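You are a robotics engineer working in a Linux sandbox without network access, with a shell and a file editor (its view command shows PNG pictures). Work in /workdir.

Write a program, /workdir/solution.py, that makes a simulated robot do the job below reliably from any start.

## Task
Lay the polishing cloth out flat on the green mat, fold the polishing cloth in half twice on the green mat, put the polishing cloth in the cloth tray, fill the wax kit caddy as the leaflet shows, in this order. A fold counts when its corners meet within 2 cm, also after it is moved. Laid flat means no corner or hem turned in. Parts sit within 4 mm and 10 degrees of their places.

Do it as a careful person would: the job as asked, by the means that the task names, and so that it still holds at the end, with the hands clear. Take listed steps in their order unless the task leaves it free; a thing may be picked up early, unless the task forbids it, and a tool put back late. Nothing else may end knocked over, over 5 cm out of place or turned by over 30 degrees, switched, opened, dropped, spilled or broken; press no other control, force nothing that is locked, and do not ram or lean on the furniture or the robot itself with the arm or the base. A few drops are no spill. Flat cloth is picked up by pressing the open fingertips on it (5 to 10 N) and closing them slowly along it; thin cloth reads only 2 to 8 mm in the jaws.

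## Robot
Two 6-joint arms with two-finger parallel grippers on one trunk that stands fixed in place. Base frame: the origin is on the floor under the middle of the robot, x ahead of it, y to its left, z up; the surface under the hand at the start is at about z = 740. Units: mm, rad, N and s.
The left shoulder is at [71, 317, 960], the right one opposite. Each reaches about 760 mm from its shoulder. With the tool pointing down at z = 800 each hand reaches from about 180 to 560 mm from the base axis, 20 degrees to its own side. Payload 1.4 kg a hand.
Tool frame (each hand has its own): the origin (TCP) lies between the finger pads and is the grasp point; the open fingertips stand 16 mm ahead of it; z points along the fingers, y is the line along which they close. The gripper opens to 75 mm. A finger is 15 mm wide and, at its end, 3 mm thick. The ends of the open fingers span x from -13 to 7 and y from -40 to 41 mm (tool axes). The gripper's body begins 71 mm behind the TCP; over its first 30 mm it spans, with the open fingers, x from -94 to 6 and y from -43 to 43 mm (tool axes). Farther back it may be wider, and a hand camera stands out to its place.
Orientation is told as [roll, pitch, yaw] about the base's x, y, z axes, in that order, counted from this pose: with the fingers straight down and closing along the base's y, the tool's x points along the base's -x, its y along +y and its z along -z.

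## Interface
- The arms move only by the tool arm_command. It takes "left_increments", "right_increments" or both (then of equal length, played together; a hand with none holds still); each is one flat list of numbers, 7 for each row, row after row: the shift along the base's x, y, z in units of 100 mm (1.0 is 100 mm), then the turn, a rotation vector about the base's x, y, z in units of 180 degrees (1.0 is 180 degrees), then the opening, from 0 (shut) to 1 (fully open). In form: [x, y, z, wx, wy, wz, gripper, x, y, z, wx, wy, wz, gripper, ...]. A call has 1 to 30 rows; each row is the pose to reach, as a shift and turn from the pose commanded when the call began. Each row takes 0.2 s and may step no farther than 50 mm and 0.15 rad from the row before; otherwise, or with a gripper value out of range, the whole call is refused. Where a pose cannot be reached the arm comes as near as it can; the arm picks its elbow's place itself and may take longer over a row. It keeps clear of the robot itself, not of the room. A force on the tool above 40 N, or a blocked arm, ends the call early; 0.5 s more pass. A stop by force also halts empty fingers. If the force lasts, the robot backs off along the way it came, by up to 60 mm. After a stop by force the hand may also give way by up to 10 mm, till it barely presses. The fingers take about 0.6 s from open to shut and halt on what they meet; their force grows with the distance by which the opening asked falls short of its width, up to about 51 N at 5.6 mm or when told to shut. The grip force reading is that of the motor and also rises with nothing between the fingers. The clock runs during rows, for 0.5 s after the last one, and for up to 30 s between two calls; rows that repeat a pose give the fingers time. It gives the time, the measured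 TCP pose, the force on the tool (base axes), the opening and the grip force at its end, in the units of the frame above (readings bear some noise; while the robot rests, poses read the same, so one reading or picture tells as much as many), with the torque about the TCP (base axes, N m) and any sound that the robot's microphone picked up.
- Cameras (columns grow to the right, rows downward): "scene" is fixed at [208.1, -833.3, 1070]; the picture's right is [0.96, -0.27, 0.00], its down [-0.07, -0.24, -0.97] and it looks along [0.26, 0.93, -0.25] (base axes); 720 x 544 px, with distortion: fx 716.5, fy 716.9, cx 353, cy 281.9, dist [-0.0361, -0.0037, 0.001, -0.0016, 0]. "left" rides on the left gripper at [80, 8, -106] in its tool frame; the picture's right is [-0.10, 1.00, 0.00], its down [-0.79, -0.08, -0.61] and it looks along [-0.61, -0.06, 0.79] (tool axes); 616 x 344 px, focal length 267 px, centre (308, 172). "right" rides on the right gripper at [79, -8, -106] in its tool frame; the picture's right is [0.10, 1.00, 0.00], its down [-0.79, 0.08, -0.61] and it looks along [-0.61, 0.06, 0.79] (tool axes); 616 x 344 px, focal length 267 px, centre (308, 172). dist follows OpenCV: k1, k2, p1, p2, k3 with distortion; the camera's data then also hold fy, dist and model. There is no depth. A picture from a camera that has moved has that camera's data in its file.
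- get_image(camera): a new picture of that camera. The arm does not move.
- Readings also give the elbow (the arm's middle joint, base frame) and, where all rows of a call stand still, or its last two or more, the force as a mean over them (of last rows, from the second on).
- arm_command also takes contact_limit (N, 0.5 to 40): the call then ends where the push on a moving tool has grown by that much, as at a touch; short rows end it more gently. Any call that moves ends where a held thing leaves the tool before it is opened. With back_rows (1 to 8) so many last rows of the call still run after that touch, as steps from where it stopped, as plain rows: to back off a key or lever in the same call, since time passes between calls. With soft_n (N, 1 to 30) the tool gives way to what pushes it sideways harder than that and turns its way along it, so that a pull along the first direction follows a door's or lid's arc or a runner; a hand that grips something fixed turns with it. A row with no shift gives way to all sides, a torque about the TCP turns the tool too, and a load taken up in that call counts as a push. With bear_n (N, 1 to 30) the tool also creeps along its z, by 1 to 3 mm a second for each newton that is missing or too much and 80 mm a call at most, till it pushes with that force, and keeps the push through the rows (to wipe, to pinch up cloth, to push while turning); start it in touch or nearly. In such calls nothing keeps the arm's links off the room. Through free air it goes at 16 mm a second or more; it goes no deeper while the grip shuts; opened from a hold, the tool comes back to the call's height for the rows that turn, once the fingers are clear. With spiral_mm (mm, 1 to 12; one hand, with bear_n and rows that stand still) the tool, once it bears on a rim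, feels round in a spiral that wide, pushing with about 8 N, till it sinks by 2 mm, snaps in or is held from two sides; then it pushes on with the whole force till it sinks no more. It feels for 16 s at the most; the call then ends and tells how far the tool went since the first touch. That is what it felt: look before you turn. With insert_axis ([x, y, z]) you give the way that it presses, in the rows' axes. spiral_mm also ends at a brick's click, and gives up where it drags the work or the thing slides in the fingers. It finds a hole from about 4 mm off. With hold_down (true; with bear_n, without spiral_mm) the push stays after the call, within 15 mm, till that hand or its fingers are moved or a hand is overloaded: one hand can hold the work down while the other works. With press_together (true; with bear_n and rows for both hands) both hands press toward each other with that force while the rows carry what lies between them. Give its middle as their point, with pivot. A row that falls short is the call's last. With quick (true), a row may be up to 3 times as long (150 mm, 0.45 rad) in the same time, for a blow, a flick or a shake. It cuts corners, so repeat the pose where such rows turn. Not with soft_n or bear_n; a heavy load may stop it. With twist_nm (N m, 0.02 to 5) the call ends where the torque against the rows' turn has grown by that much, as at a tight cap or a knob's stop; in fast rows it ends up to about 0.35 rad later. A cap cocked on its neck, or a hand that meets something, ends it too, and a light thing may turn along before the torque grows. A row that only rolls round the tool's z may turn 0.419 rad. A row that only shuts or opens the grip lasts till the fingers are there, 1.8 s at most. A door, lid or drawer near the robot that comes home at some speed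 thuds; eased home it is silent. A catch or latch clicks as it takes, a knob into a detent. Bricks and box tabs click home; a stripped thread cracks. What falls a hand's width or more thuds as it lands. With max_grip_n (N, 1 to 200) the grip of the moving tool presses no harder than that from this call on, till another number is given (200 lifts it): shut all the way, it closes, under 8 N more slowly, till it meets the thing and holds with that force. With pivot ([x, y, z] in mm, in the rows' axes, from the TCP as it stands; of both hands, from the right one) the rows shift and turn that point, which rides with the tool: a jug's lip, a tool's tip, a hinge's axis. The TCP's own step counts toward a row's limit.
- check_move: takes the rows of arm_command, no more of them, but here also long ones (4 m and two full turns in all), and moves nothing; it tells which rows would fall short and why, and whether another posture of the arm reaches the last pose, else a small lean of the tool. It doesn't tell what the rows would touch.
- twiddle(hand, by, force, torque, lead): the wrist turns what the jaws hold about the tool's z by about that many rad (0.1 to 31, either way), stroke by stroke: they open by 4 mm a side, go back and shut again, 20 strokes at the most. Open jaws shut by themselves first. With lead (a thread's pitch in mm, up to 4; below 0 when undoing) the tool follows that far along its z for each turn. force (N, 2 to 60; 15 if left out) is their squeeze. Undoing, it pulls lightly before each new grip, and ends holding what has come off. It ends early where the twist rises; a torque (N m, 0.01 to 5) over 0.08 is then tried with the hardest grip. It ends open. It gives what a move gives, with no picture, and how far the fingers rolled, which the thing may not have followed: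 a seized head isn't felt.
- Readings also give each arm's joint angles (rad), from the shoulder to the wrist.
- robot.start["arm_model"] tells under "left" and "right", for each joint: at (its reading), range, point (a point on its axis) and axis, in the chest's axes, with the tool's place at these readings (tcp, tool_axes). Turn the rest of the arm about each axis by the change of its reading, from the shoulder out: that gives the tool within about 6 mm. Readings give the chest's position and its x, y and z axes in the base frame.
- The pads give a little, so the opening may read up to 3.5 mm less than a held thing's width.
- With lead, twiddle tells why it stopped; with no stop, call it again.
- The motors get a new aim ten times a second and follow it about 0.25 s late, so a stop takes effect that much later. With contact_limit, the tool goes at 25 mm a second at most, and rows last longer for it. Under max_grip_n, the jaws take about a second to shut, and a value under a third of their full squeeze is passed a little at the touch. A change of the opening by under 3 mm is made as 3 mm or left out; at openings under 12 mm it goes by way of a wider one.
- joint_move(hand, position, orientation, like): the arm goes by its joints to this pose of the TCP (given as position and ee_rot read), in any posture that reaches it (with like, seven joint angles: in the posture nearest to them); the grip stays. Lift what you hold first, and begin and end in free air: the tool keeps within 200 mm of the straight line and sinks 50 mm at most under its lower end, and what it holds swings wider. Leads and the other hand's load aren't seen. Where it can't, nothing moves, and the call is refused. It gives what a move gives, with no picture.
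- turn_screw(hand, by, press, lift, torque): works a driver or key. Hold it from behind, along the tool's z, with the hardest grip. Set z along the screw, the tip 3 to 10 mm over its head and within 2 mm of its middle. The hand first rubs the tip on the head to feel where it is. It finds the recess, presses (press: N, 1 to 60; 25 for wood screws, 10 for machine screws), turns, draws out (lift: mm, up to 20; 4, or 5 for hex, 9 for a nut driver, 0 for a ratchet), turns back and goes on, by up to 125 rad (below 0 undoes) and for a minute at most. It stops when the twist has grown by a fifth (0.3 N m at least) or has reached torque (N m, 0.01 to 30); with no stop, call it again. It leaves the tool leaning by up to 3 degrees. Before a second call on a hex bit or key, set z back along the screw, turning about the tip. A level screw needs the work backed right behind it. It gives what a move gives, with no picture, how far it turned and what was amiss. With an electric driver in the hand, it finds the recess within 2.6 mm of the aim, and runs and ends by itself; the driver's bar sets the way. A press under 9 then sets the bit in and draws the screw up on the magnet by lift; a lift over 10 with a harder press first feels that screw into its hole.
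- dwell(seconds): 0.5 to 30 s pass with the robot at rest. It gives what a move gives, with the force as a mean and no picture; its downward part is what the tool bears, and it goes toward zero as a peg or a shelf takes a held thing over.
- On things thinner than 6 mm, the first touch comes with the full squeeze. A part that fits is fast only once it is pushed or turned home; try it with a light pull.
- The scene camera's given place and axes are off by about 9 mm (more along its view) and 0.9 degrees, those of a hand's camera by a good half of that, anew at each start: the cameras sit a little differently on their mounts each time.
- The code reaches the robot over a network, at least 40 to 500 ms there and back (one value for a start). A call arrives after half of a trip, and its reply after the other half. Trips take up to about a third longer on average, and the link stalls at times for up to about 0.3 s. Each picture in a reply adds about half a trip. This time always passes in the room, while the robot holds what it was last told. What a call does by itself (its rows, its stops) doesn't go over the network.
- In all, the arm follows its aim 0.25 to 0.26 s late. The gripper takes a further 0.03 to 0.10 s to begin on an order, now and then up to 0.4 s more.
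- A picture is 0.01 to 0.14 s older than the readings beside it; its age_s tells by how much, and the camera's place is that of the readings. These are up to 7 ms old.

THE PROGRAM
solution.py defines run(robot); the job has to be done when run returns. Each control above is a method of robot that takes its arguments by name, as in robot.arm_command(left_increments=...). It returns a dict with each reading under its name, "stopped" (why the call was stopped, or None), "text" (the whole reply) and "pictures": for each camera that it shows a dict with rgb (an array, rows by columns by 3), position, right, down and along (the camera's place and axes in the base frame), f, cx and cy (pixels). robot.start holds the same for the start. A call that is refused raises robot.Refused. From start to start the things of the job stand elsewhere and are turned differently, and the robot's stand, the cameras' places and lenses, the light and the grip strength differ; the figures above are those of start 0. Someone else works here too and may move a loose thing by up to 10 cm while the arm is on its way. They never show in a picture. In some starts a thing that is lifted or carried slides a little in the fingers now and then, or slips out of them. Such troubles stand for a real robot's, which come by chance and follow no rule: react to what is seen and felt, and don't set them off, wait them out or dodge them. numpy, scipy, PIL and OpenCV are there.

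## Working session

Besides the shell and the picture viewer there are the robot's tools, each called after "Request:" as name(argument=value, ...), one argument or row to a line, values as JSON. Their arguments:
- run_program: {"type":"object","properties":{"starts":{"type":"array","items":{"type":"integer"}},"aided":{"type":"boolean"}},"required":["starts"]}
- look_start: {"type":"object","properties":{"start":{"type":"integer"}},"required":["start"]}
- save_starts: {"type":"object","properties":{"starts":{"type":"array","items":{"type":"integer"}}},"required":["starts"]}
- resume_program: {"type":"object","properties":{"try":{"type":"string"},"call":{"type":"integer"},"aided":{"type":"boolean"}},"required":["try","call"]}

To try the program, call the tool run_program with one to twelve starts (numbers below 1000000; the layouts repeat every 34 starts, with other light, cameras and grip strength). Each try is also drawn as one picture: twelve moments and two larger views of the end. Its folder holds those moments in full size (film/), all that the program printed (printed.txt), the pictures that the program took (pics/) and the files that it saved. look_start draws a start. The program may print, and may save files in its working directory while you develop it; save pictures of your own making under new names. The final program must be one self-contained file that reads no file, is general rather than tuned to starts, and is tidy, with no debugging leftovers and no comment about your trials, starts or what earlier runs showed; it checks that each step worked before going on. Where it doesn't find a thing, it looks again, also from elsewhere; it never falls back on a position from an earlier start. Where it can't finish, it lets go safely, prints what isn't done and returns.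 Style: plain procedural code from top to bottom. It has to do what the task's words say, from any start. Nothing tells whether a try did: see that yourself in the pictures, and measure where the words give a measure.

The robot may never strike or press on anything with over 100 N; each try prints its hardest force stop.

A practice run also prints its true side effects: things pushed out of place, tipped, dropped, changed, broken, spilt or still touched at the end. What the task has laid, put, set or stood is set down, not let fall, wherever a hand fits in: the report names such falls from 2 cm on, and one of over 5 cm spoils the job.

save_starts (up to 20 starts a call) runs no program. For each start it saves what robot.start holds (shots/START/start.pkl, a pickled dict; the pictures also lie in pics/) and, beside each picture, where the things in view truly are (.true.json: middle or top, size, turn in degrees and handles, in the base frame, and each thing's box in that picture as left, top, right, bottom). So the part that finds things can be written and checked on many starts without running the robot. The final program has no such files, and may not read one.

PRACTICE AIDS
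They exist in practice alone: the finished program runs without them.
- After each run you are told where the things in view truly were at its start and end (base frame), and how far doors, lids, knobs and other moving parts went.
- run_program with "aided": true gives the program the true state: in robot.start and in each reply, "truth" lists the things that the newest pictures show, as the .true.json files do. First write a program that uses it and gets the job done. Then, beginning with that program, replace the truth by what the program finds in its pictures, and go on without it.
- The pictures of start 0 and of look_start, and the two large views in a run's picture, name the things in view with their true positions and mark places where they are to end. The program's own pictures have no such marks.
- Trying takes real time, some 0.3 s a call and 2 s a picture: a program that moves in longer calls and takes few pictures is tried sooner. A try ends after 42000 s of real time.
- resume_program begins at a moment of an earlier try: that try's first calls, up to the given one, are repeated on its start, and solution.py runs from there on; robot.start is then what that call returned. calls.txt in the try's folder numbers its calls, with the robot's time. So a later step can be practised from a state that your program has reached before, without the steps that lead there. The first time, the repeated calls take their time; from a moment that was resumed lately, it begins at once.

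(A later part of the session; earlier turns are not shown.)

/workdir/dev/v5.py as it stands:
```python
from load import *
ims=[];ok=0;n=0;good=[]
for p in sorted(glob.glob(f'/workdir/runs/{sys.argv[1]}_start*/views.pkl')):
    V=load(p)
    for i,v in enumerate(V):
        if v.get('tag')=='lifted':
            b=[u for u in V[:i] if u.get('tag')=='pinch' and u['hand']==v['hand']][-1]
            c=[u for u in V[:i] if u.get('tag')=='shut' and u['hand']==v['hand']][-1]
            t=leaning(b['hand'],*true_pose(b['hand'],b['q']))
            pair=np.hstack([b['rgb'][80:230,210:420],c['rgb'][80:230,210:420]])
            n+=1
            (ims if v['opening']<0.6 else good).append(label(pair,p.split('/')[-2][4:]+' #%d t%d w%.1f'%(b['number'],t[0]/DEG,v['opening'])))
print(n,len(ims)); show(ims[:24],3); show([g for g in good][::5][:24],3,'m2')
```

View /workdir/view/m2.png

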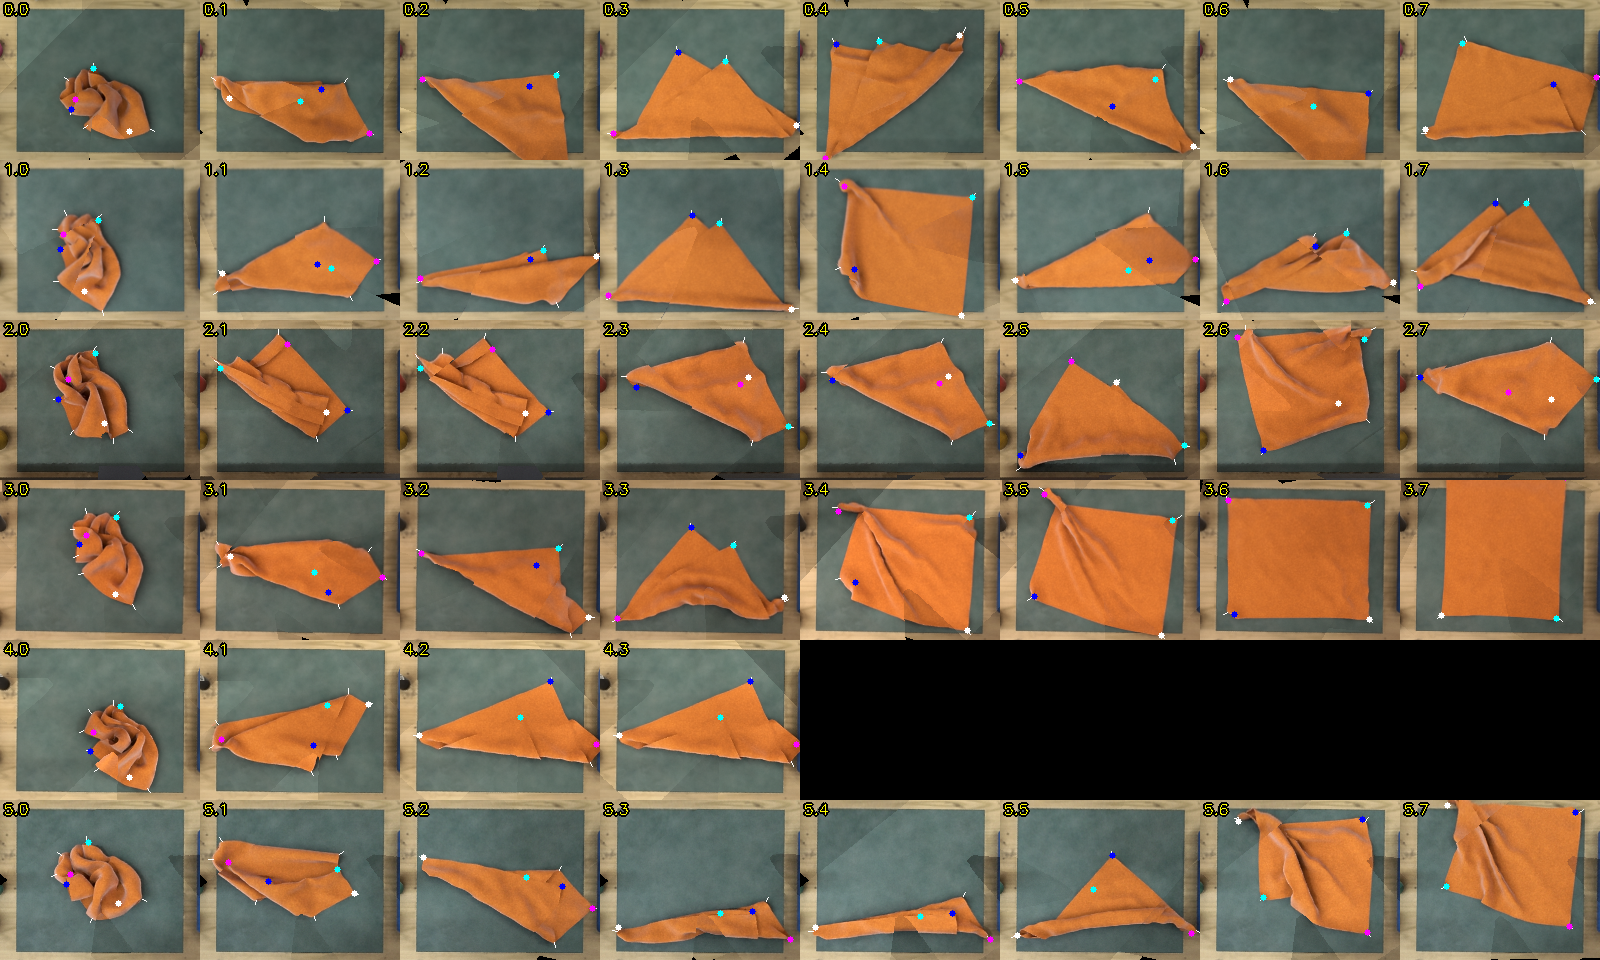

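View /workdir/view/m.png

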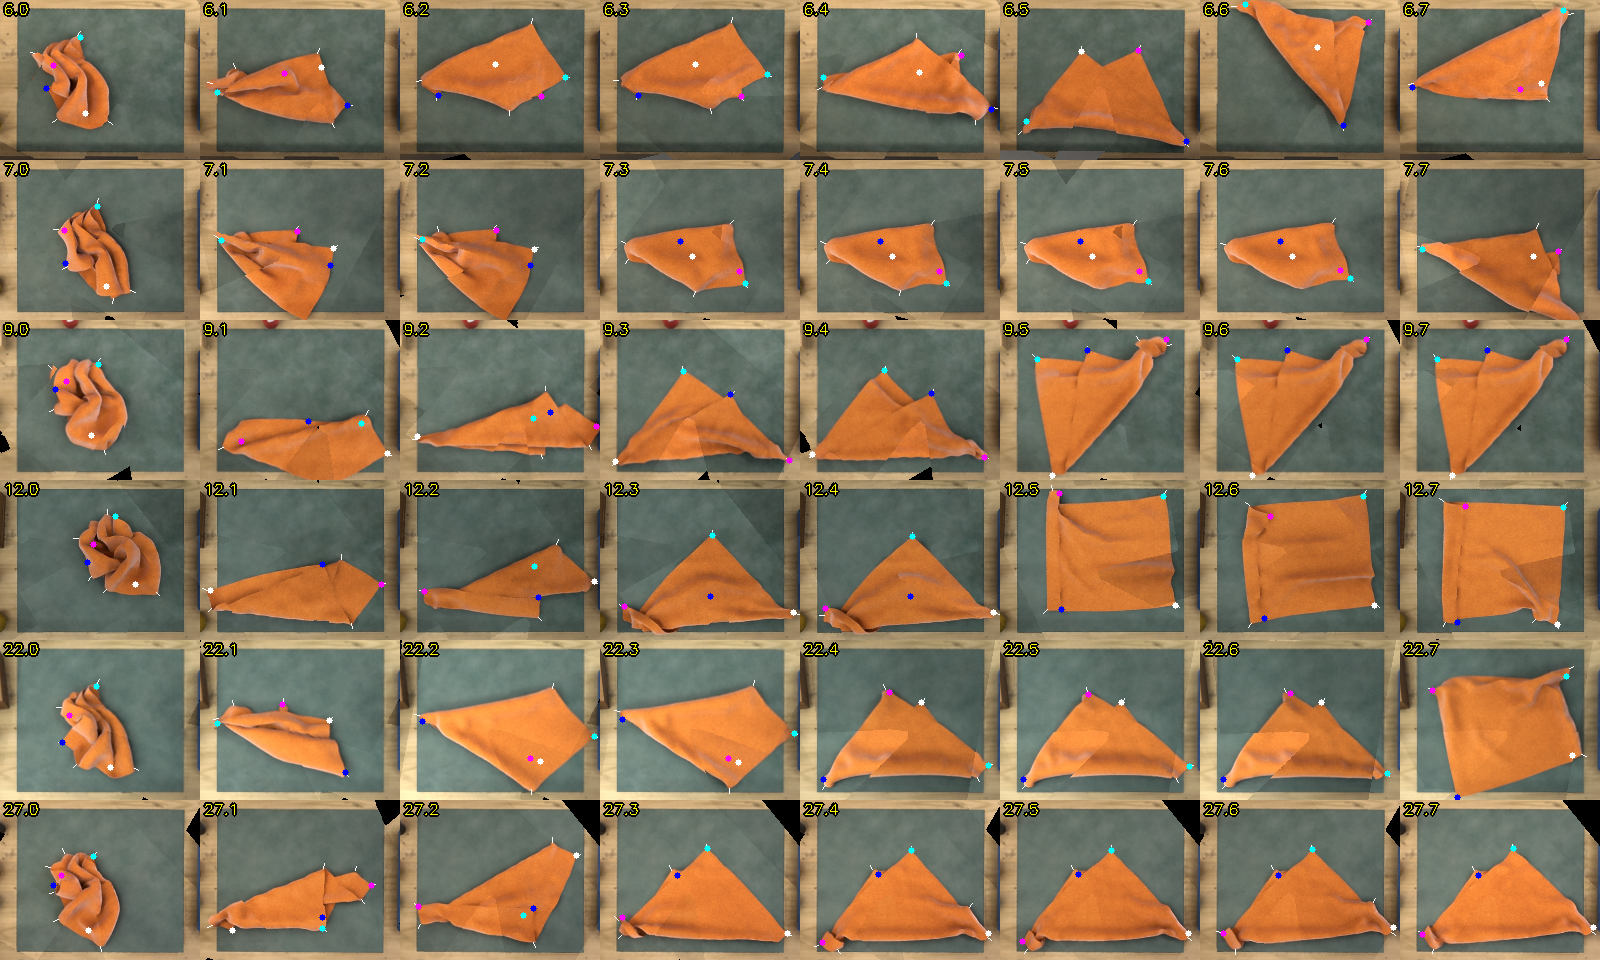

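```bash
cd /workdir/dev && python3 v5.py 009; grep -h -A1 "rectangle" ../runs/009_start3/log.txt | grep rectangle | tail -2; grep -h "TRUTH survey" ../runs/009_start3/log.txt | tail -2; grep -h PINCHED ../runs/009_start*/log.txt | awk '{$1="";$2="";print}' | python3 -c "
import sys,re,collections
c=collections.defaultdict(list)
for l in sys.stdin:
    a,b=re.match(r'\s*PINCHED (\[.*?\]) (\[.*\])',l).groups()
    for w,p in zip(eval(a),eval(b)): c[(abs(p[0]),p[1] if p[0] else 0)].append(w)
for k,v in c.items(): print(k,len(v),'failed',sum(w<0.6 for w in v),sorted(v))
"
```

```text
126 25
 368.5  1675 rectangle [[-148.0, 185.0], [-147.0, -176.0], [155.0, -175.0], [154.0, 185.0]] sides [360.4 302.6] missing [15.3  3.4  7.6  5.5] area 1.109
 427.2  1963 rectangle [[-147.0, -155.0], [212.0, -162.0], [218.0, 139.0], [-141.0, 147.0]] sides [359.7 301.3] missing [ 8.3  8.  10.9  2.3] area 1.091
 368.5  1675 TRUTH survey [[148, 183, 1], [140, -165, 18], [-144, -174, 1], [-137, 164, 1]] open 0.99 top 18.0 sides [349. 285. 338. 286.] diag [461. 430.]
 427.2  1965 TRUTH survey [[211, -160, -2], [-143, -142, 12], [-140, 146, 1], [212, 137, -2]] open 0.98 top 12.0 sides [355. 288. 352. 297.] diag [466. 452.]
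(1, 61) 14 failed 1 [0.0, 2.0, 2.2, 2.2, 2.5, 2.6, 2.6, 2.8, 2.8, 3.0, 3.4, 3.4, 3.6, 4.8]
(0, 0) 49 failed 3 [0.0, 0.0, 0.0, 1.1, 1.5, 1.6, 1.7, 1.8, 1.9, 2.0, 2.1, 2.2, 2.2, 2.2, 2.2, 2.2, 2.2, 2.2, 2.2, 2.4, 2.4, 2.4, 2.4, 2.4, 2.4, 2.5, 2.5, 2.5, 2.5, 2.6, 2.6, 2.6, 2.6, 2.7, 2.7, 2.7, 2.8, 2.8, 2.8, 3.0, 3.0, 3.0, 3.2, 3.3, 3.3, 3.3, 4.2, 6.6, 8.6]
(1, 43) 19 failed 4 [0.0, 0.0, 0.0, 0.5, 1.5, 1.5, 1.6, 1.8, 1.8, 1.8, 1.8, 1.9, 2.0, 2.0, 2.0, 2.0, 2.1, 2.2, 2.4]
(1, 45) 17 failed 5 [0.0, 0.0, 0.0, 0.0, 0.0, 1.0, 1.0, 1.8, 1.8, 1.9, 1.9, 2.0, 2.1, 2.2, 2.2, 2.4, 2.7]
(1, 37) 27 failed 12 [0.0, 0.0, 0.0, 0.0, 0.0, 0.0, 0.0, 0.0, 0.0, 0.0, 0.0, 0.0, 1.0, 1.0, 1.2, 1.2, 1.2, 1.3, 1.3, 1.4, 1.6, 1.6, 1.6, 1.8, 1.9, 2.2, 2.7]
```

View /workdir/view/m.png

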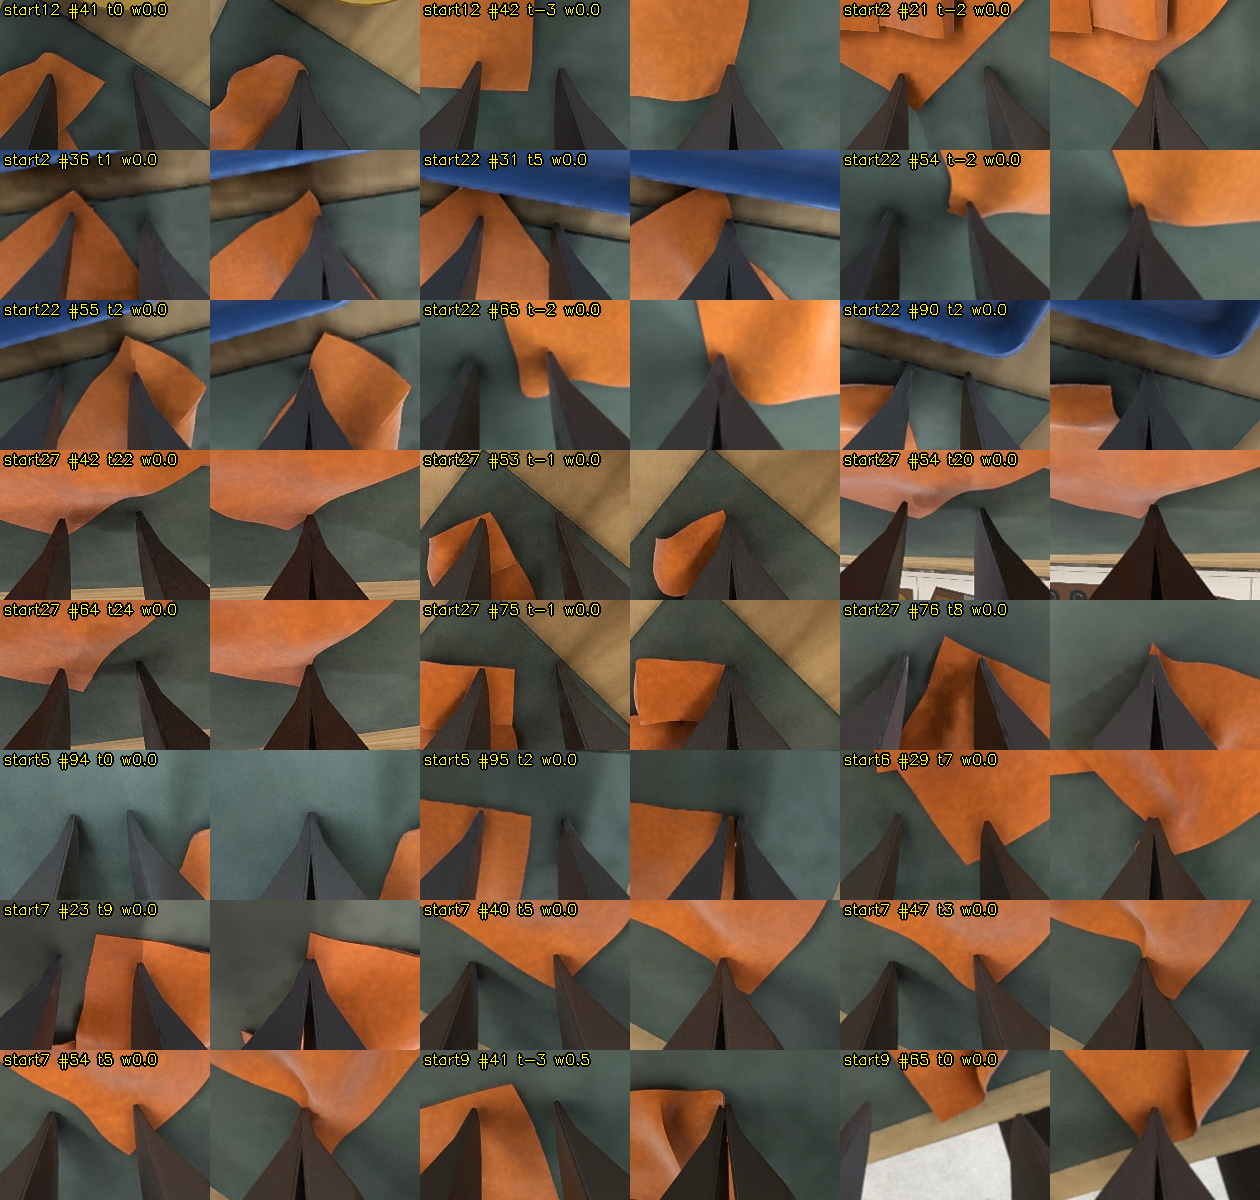

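```bash
cd /workdir && head -c 1500 runs/009_start3/calls.txt; echo ...; awk 'NR>=188 && NR<=200' runs/009_start3/calls.txt | cut -c1-220; awk '$1>352 && $1<372' runs/009_start3/log.txt | cut -c1-200; ls runs/009_start3 | head -20
```

```text
1 0.2 s get_image
2 0.8 s get_image
3 5.1 s arm_command
4 9.7 s arm_command
5 10.1 s get_image
6 12.6 s arm_command
7 13.0 s get_image
8 18.0 s arm_command
9 18.4 s get_image
10 22.0 s arm_command
11 22.4 s get_image
12 27.0 s arm_command
13 27.4 s get_image
14 29.6 s arm_command
15 30.0 s get_image
16 33.0 s arm_command
17 33.4 s get_image
18 35.6 s arm_command
19 36.0 s get_image
20 40.4 s arm_command
21 44.9 s arm_command
22 45.3 s get_image
23 49.5 s arm_command
24 49.9 s get_image
25 53.1 s arm_command
26 53.5 s get_image
27 54.3 s get_image
28 57.0 s arm_command
29 58.5 s arm_command
30 59.6 s arm_command
31 61.2 s arm_command
32 61.6 s get_image
33 65.5 s arm_command
34 65.9 s get_image
35 67.7 s arm_command
36 68.2 s get_image
37 75.8 s arm_command
38 80.8 s arm_command
39 82.4 s arm_command
40 82.8 s get_image
41 84.8 s arm_command
42 87.5 s arm_command
43 87.9 s get_image
44 92.9 s arm_command
45 93.4 s get_image
46 97.3 s arm_command
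47 97.8 s get_image
48 98.6 s get_image
49 105.1 s arm_command
50 106.6 s arm_command
51 107.8 s arm_command
52 109.3 s arm_command
53 109.7 s get_image
54 113.1 s arm_command
55 113.5 s get_image
56 115.2 s arm_command
57 115.6 s get_image
58 123.4 s arm_command
59 127.3 s arm_command
60 128.8 s arm_command
61 129.2 s get_image
62 131.2 s arm_command
63 133.9 s arm_command
64 134.3 s get_image
65 137.5 s arm_command
66 138.1 s get_image
67 140.1 s arm_command
68 140.5 s get_image
69 141.2 s get_image
70 145.9 s arm_command
71 150.7 s ...
188 364.2 s get_image
189 368.5 s arm_command
190 369.0 s get_image
191 369.7 s get_image
192 376.1 s arm_command
193 380.6 s arm_command
194 382.2 s arm_command
195 383.3 s arm_command
196 384.9 s arm_command
197 385.2 s get_image
198 385.8 s get_image
199 388.8 s arm_command
200 389.2 s get_image
 352.6  1634   right 4 rows to [271.  -20.8 844.9] off [ 0.7 -1.5 -3.3] F [0.9, -0.9, -2.3] w 36.3  
 352.6  1634   left 4 rows to [278.2 306.1 845. ] off [ 0.  -1.5 -0.1] F [1.4, -0.6, -2.4] w 36.0  
 357.3  1644   right 19 rows to [ 219.  -455.3 1051.1] off [ 2.3 -2.6  3.2] F [2.6, 0.7, 0.6] w 36.3  
 360.1  1650   left 7 rows to [ 381.6  146.9 1050.2] off [ 1.   0.8 -1.5] F [-7.9, 0.5, -4.6] w 75.0  
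 360.1  1652   picture 77 left
 360.1  1652     mat points 260 of 264 rms 0.14 surprise 0.7 shift [0.3 0.3 0.2] turn [0. 0. 0.]
 363.8  1659   left 10 rows to [359.3 163.  961.7] off [ 1.5  0.5 -0.2] F [-3.8, 0.6, -1.8] w 75.0  
 363.8  1661   picture 78 left
 363.8  1661     mat points 263 of 265 rms 0.12 surprise 0.8 shift [0.2 0.3 0.3] turn [ 0.1 -0.   0. ]
 368.5  1670   left 16 rows to [ 403.4   49.5 1030.3] off [ 0.8  0.1 -4.3] F [-4.5, 4.1, -4.9] w 75.0  
 368.5  1672   picture 79 left
 368.5  1672     mat points 200 of 202 rms 0.11 surprise 1.0 shift [-0.1  0.5  0.1] turn [ 0.1 -0.  -0. ]
 368.5  1675 TRUTH survey [[148, 183, 1], [140, -165, 18], [-144, -174, 1], [-137, 164, 1]] open 0.99 top 18.0 sides [349. 285. 338. 286.] diag [461. 430.]
 368.5  1675 rectangle [[-148.0, 185.0], [-147.0, -176.0], [155.0, -175.0], [154.0, 185.0]] sides [360.4 302.6] missing [15.3  3.4  7.6  5.5] area 1.109
 368.5  1675 tips [(146, -174, 100, 2.7), (150, 183, 98, 2.5), (-134, 179, 119, 3.5), (-144, -174, 94, 2.1)]
 368.5  1677 ACT edge 280.0 -1.0 [array([-129.7, -150. ]), array([ 131.2, -155. ])] [array([ 24.3, 133.6]), array([  18.6, -133.1])] [4.7, 4.9, 5.5]
calls.txt
film
film.png
log.txt
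pics
printed.txt
solution.py
views.pkl
```

```bash
cd /workdir; ls; wc -l src/*.py dev/*.py
```

```text
__pycache__
dev
pics
runs
shots
solution.py
src
start0
view
   243 src/p1_model.py
   298 src/p2_motion.py
   333 src/p3_sight.py
    72 src/p4_cloth_sight.py
   235 src/p5_cloth.py
    93 src/p6_fold.py
    45 src/x_dev.py
     3 src/x_layouts.py
     8 dev/build.py
    59 dev/cal1.py
    33 dev/cal2.py
    42 dev/cal3.py
    19 dev/e1.py
    26 dev/e2.py
    12 dev/e3.py
    80 dev/e4.py
    14 dev/e5.py
    45 dev/e6.py
    33 dev/e7.py
    43 dev/fake.py
    16 dev/fric.py
    19 dev/kin.py
    52 dev/lib0.py
    85 dev/lib1.py
    37 dev/load.py
    11 dev/mont.py
   205 dev/old_p5_run008.py
    10 dev/summary.py
    10 dev/summary2.py
    10 dev/t1.py
    13 dev/t2.py
    16 dev/t3.py
    20 dev/t4.py
    17 dev/t5.py
    12 dev/tips.py
    14 dev/v1.py
     7 dev/v2.py
    15 dev/v3.py
    18 dev/v4.py
    13 dev/v5.py
    12 dev/v6.py
    10 dev/v7.py
  2358 total
```

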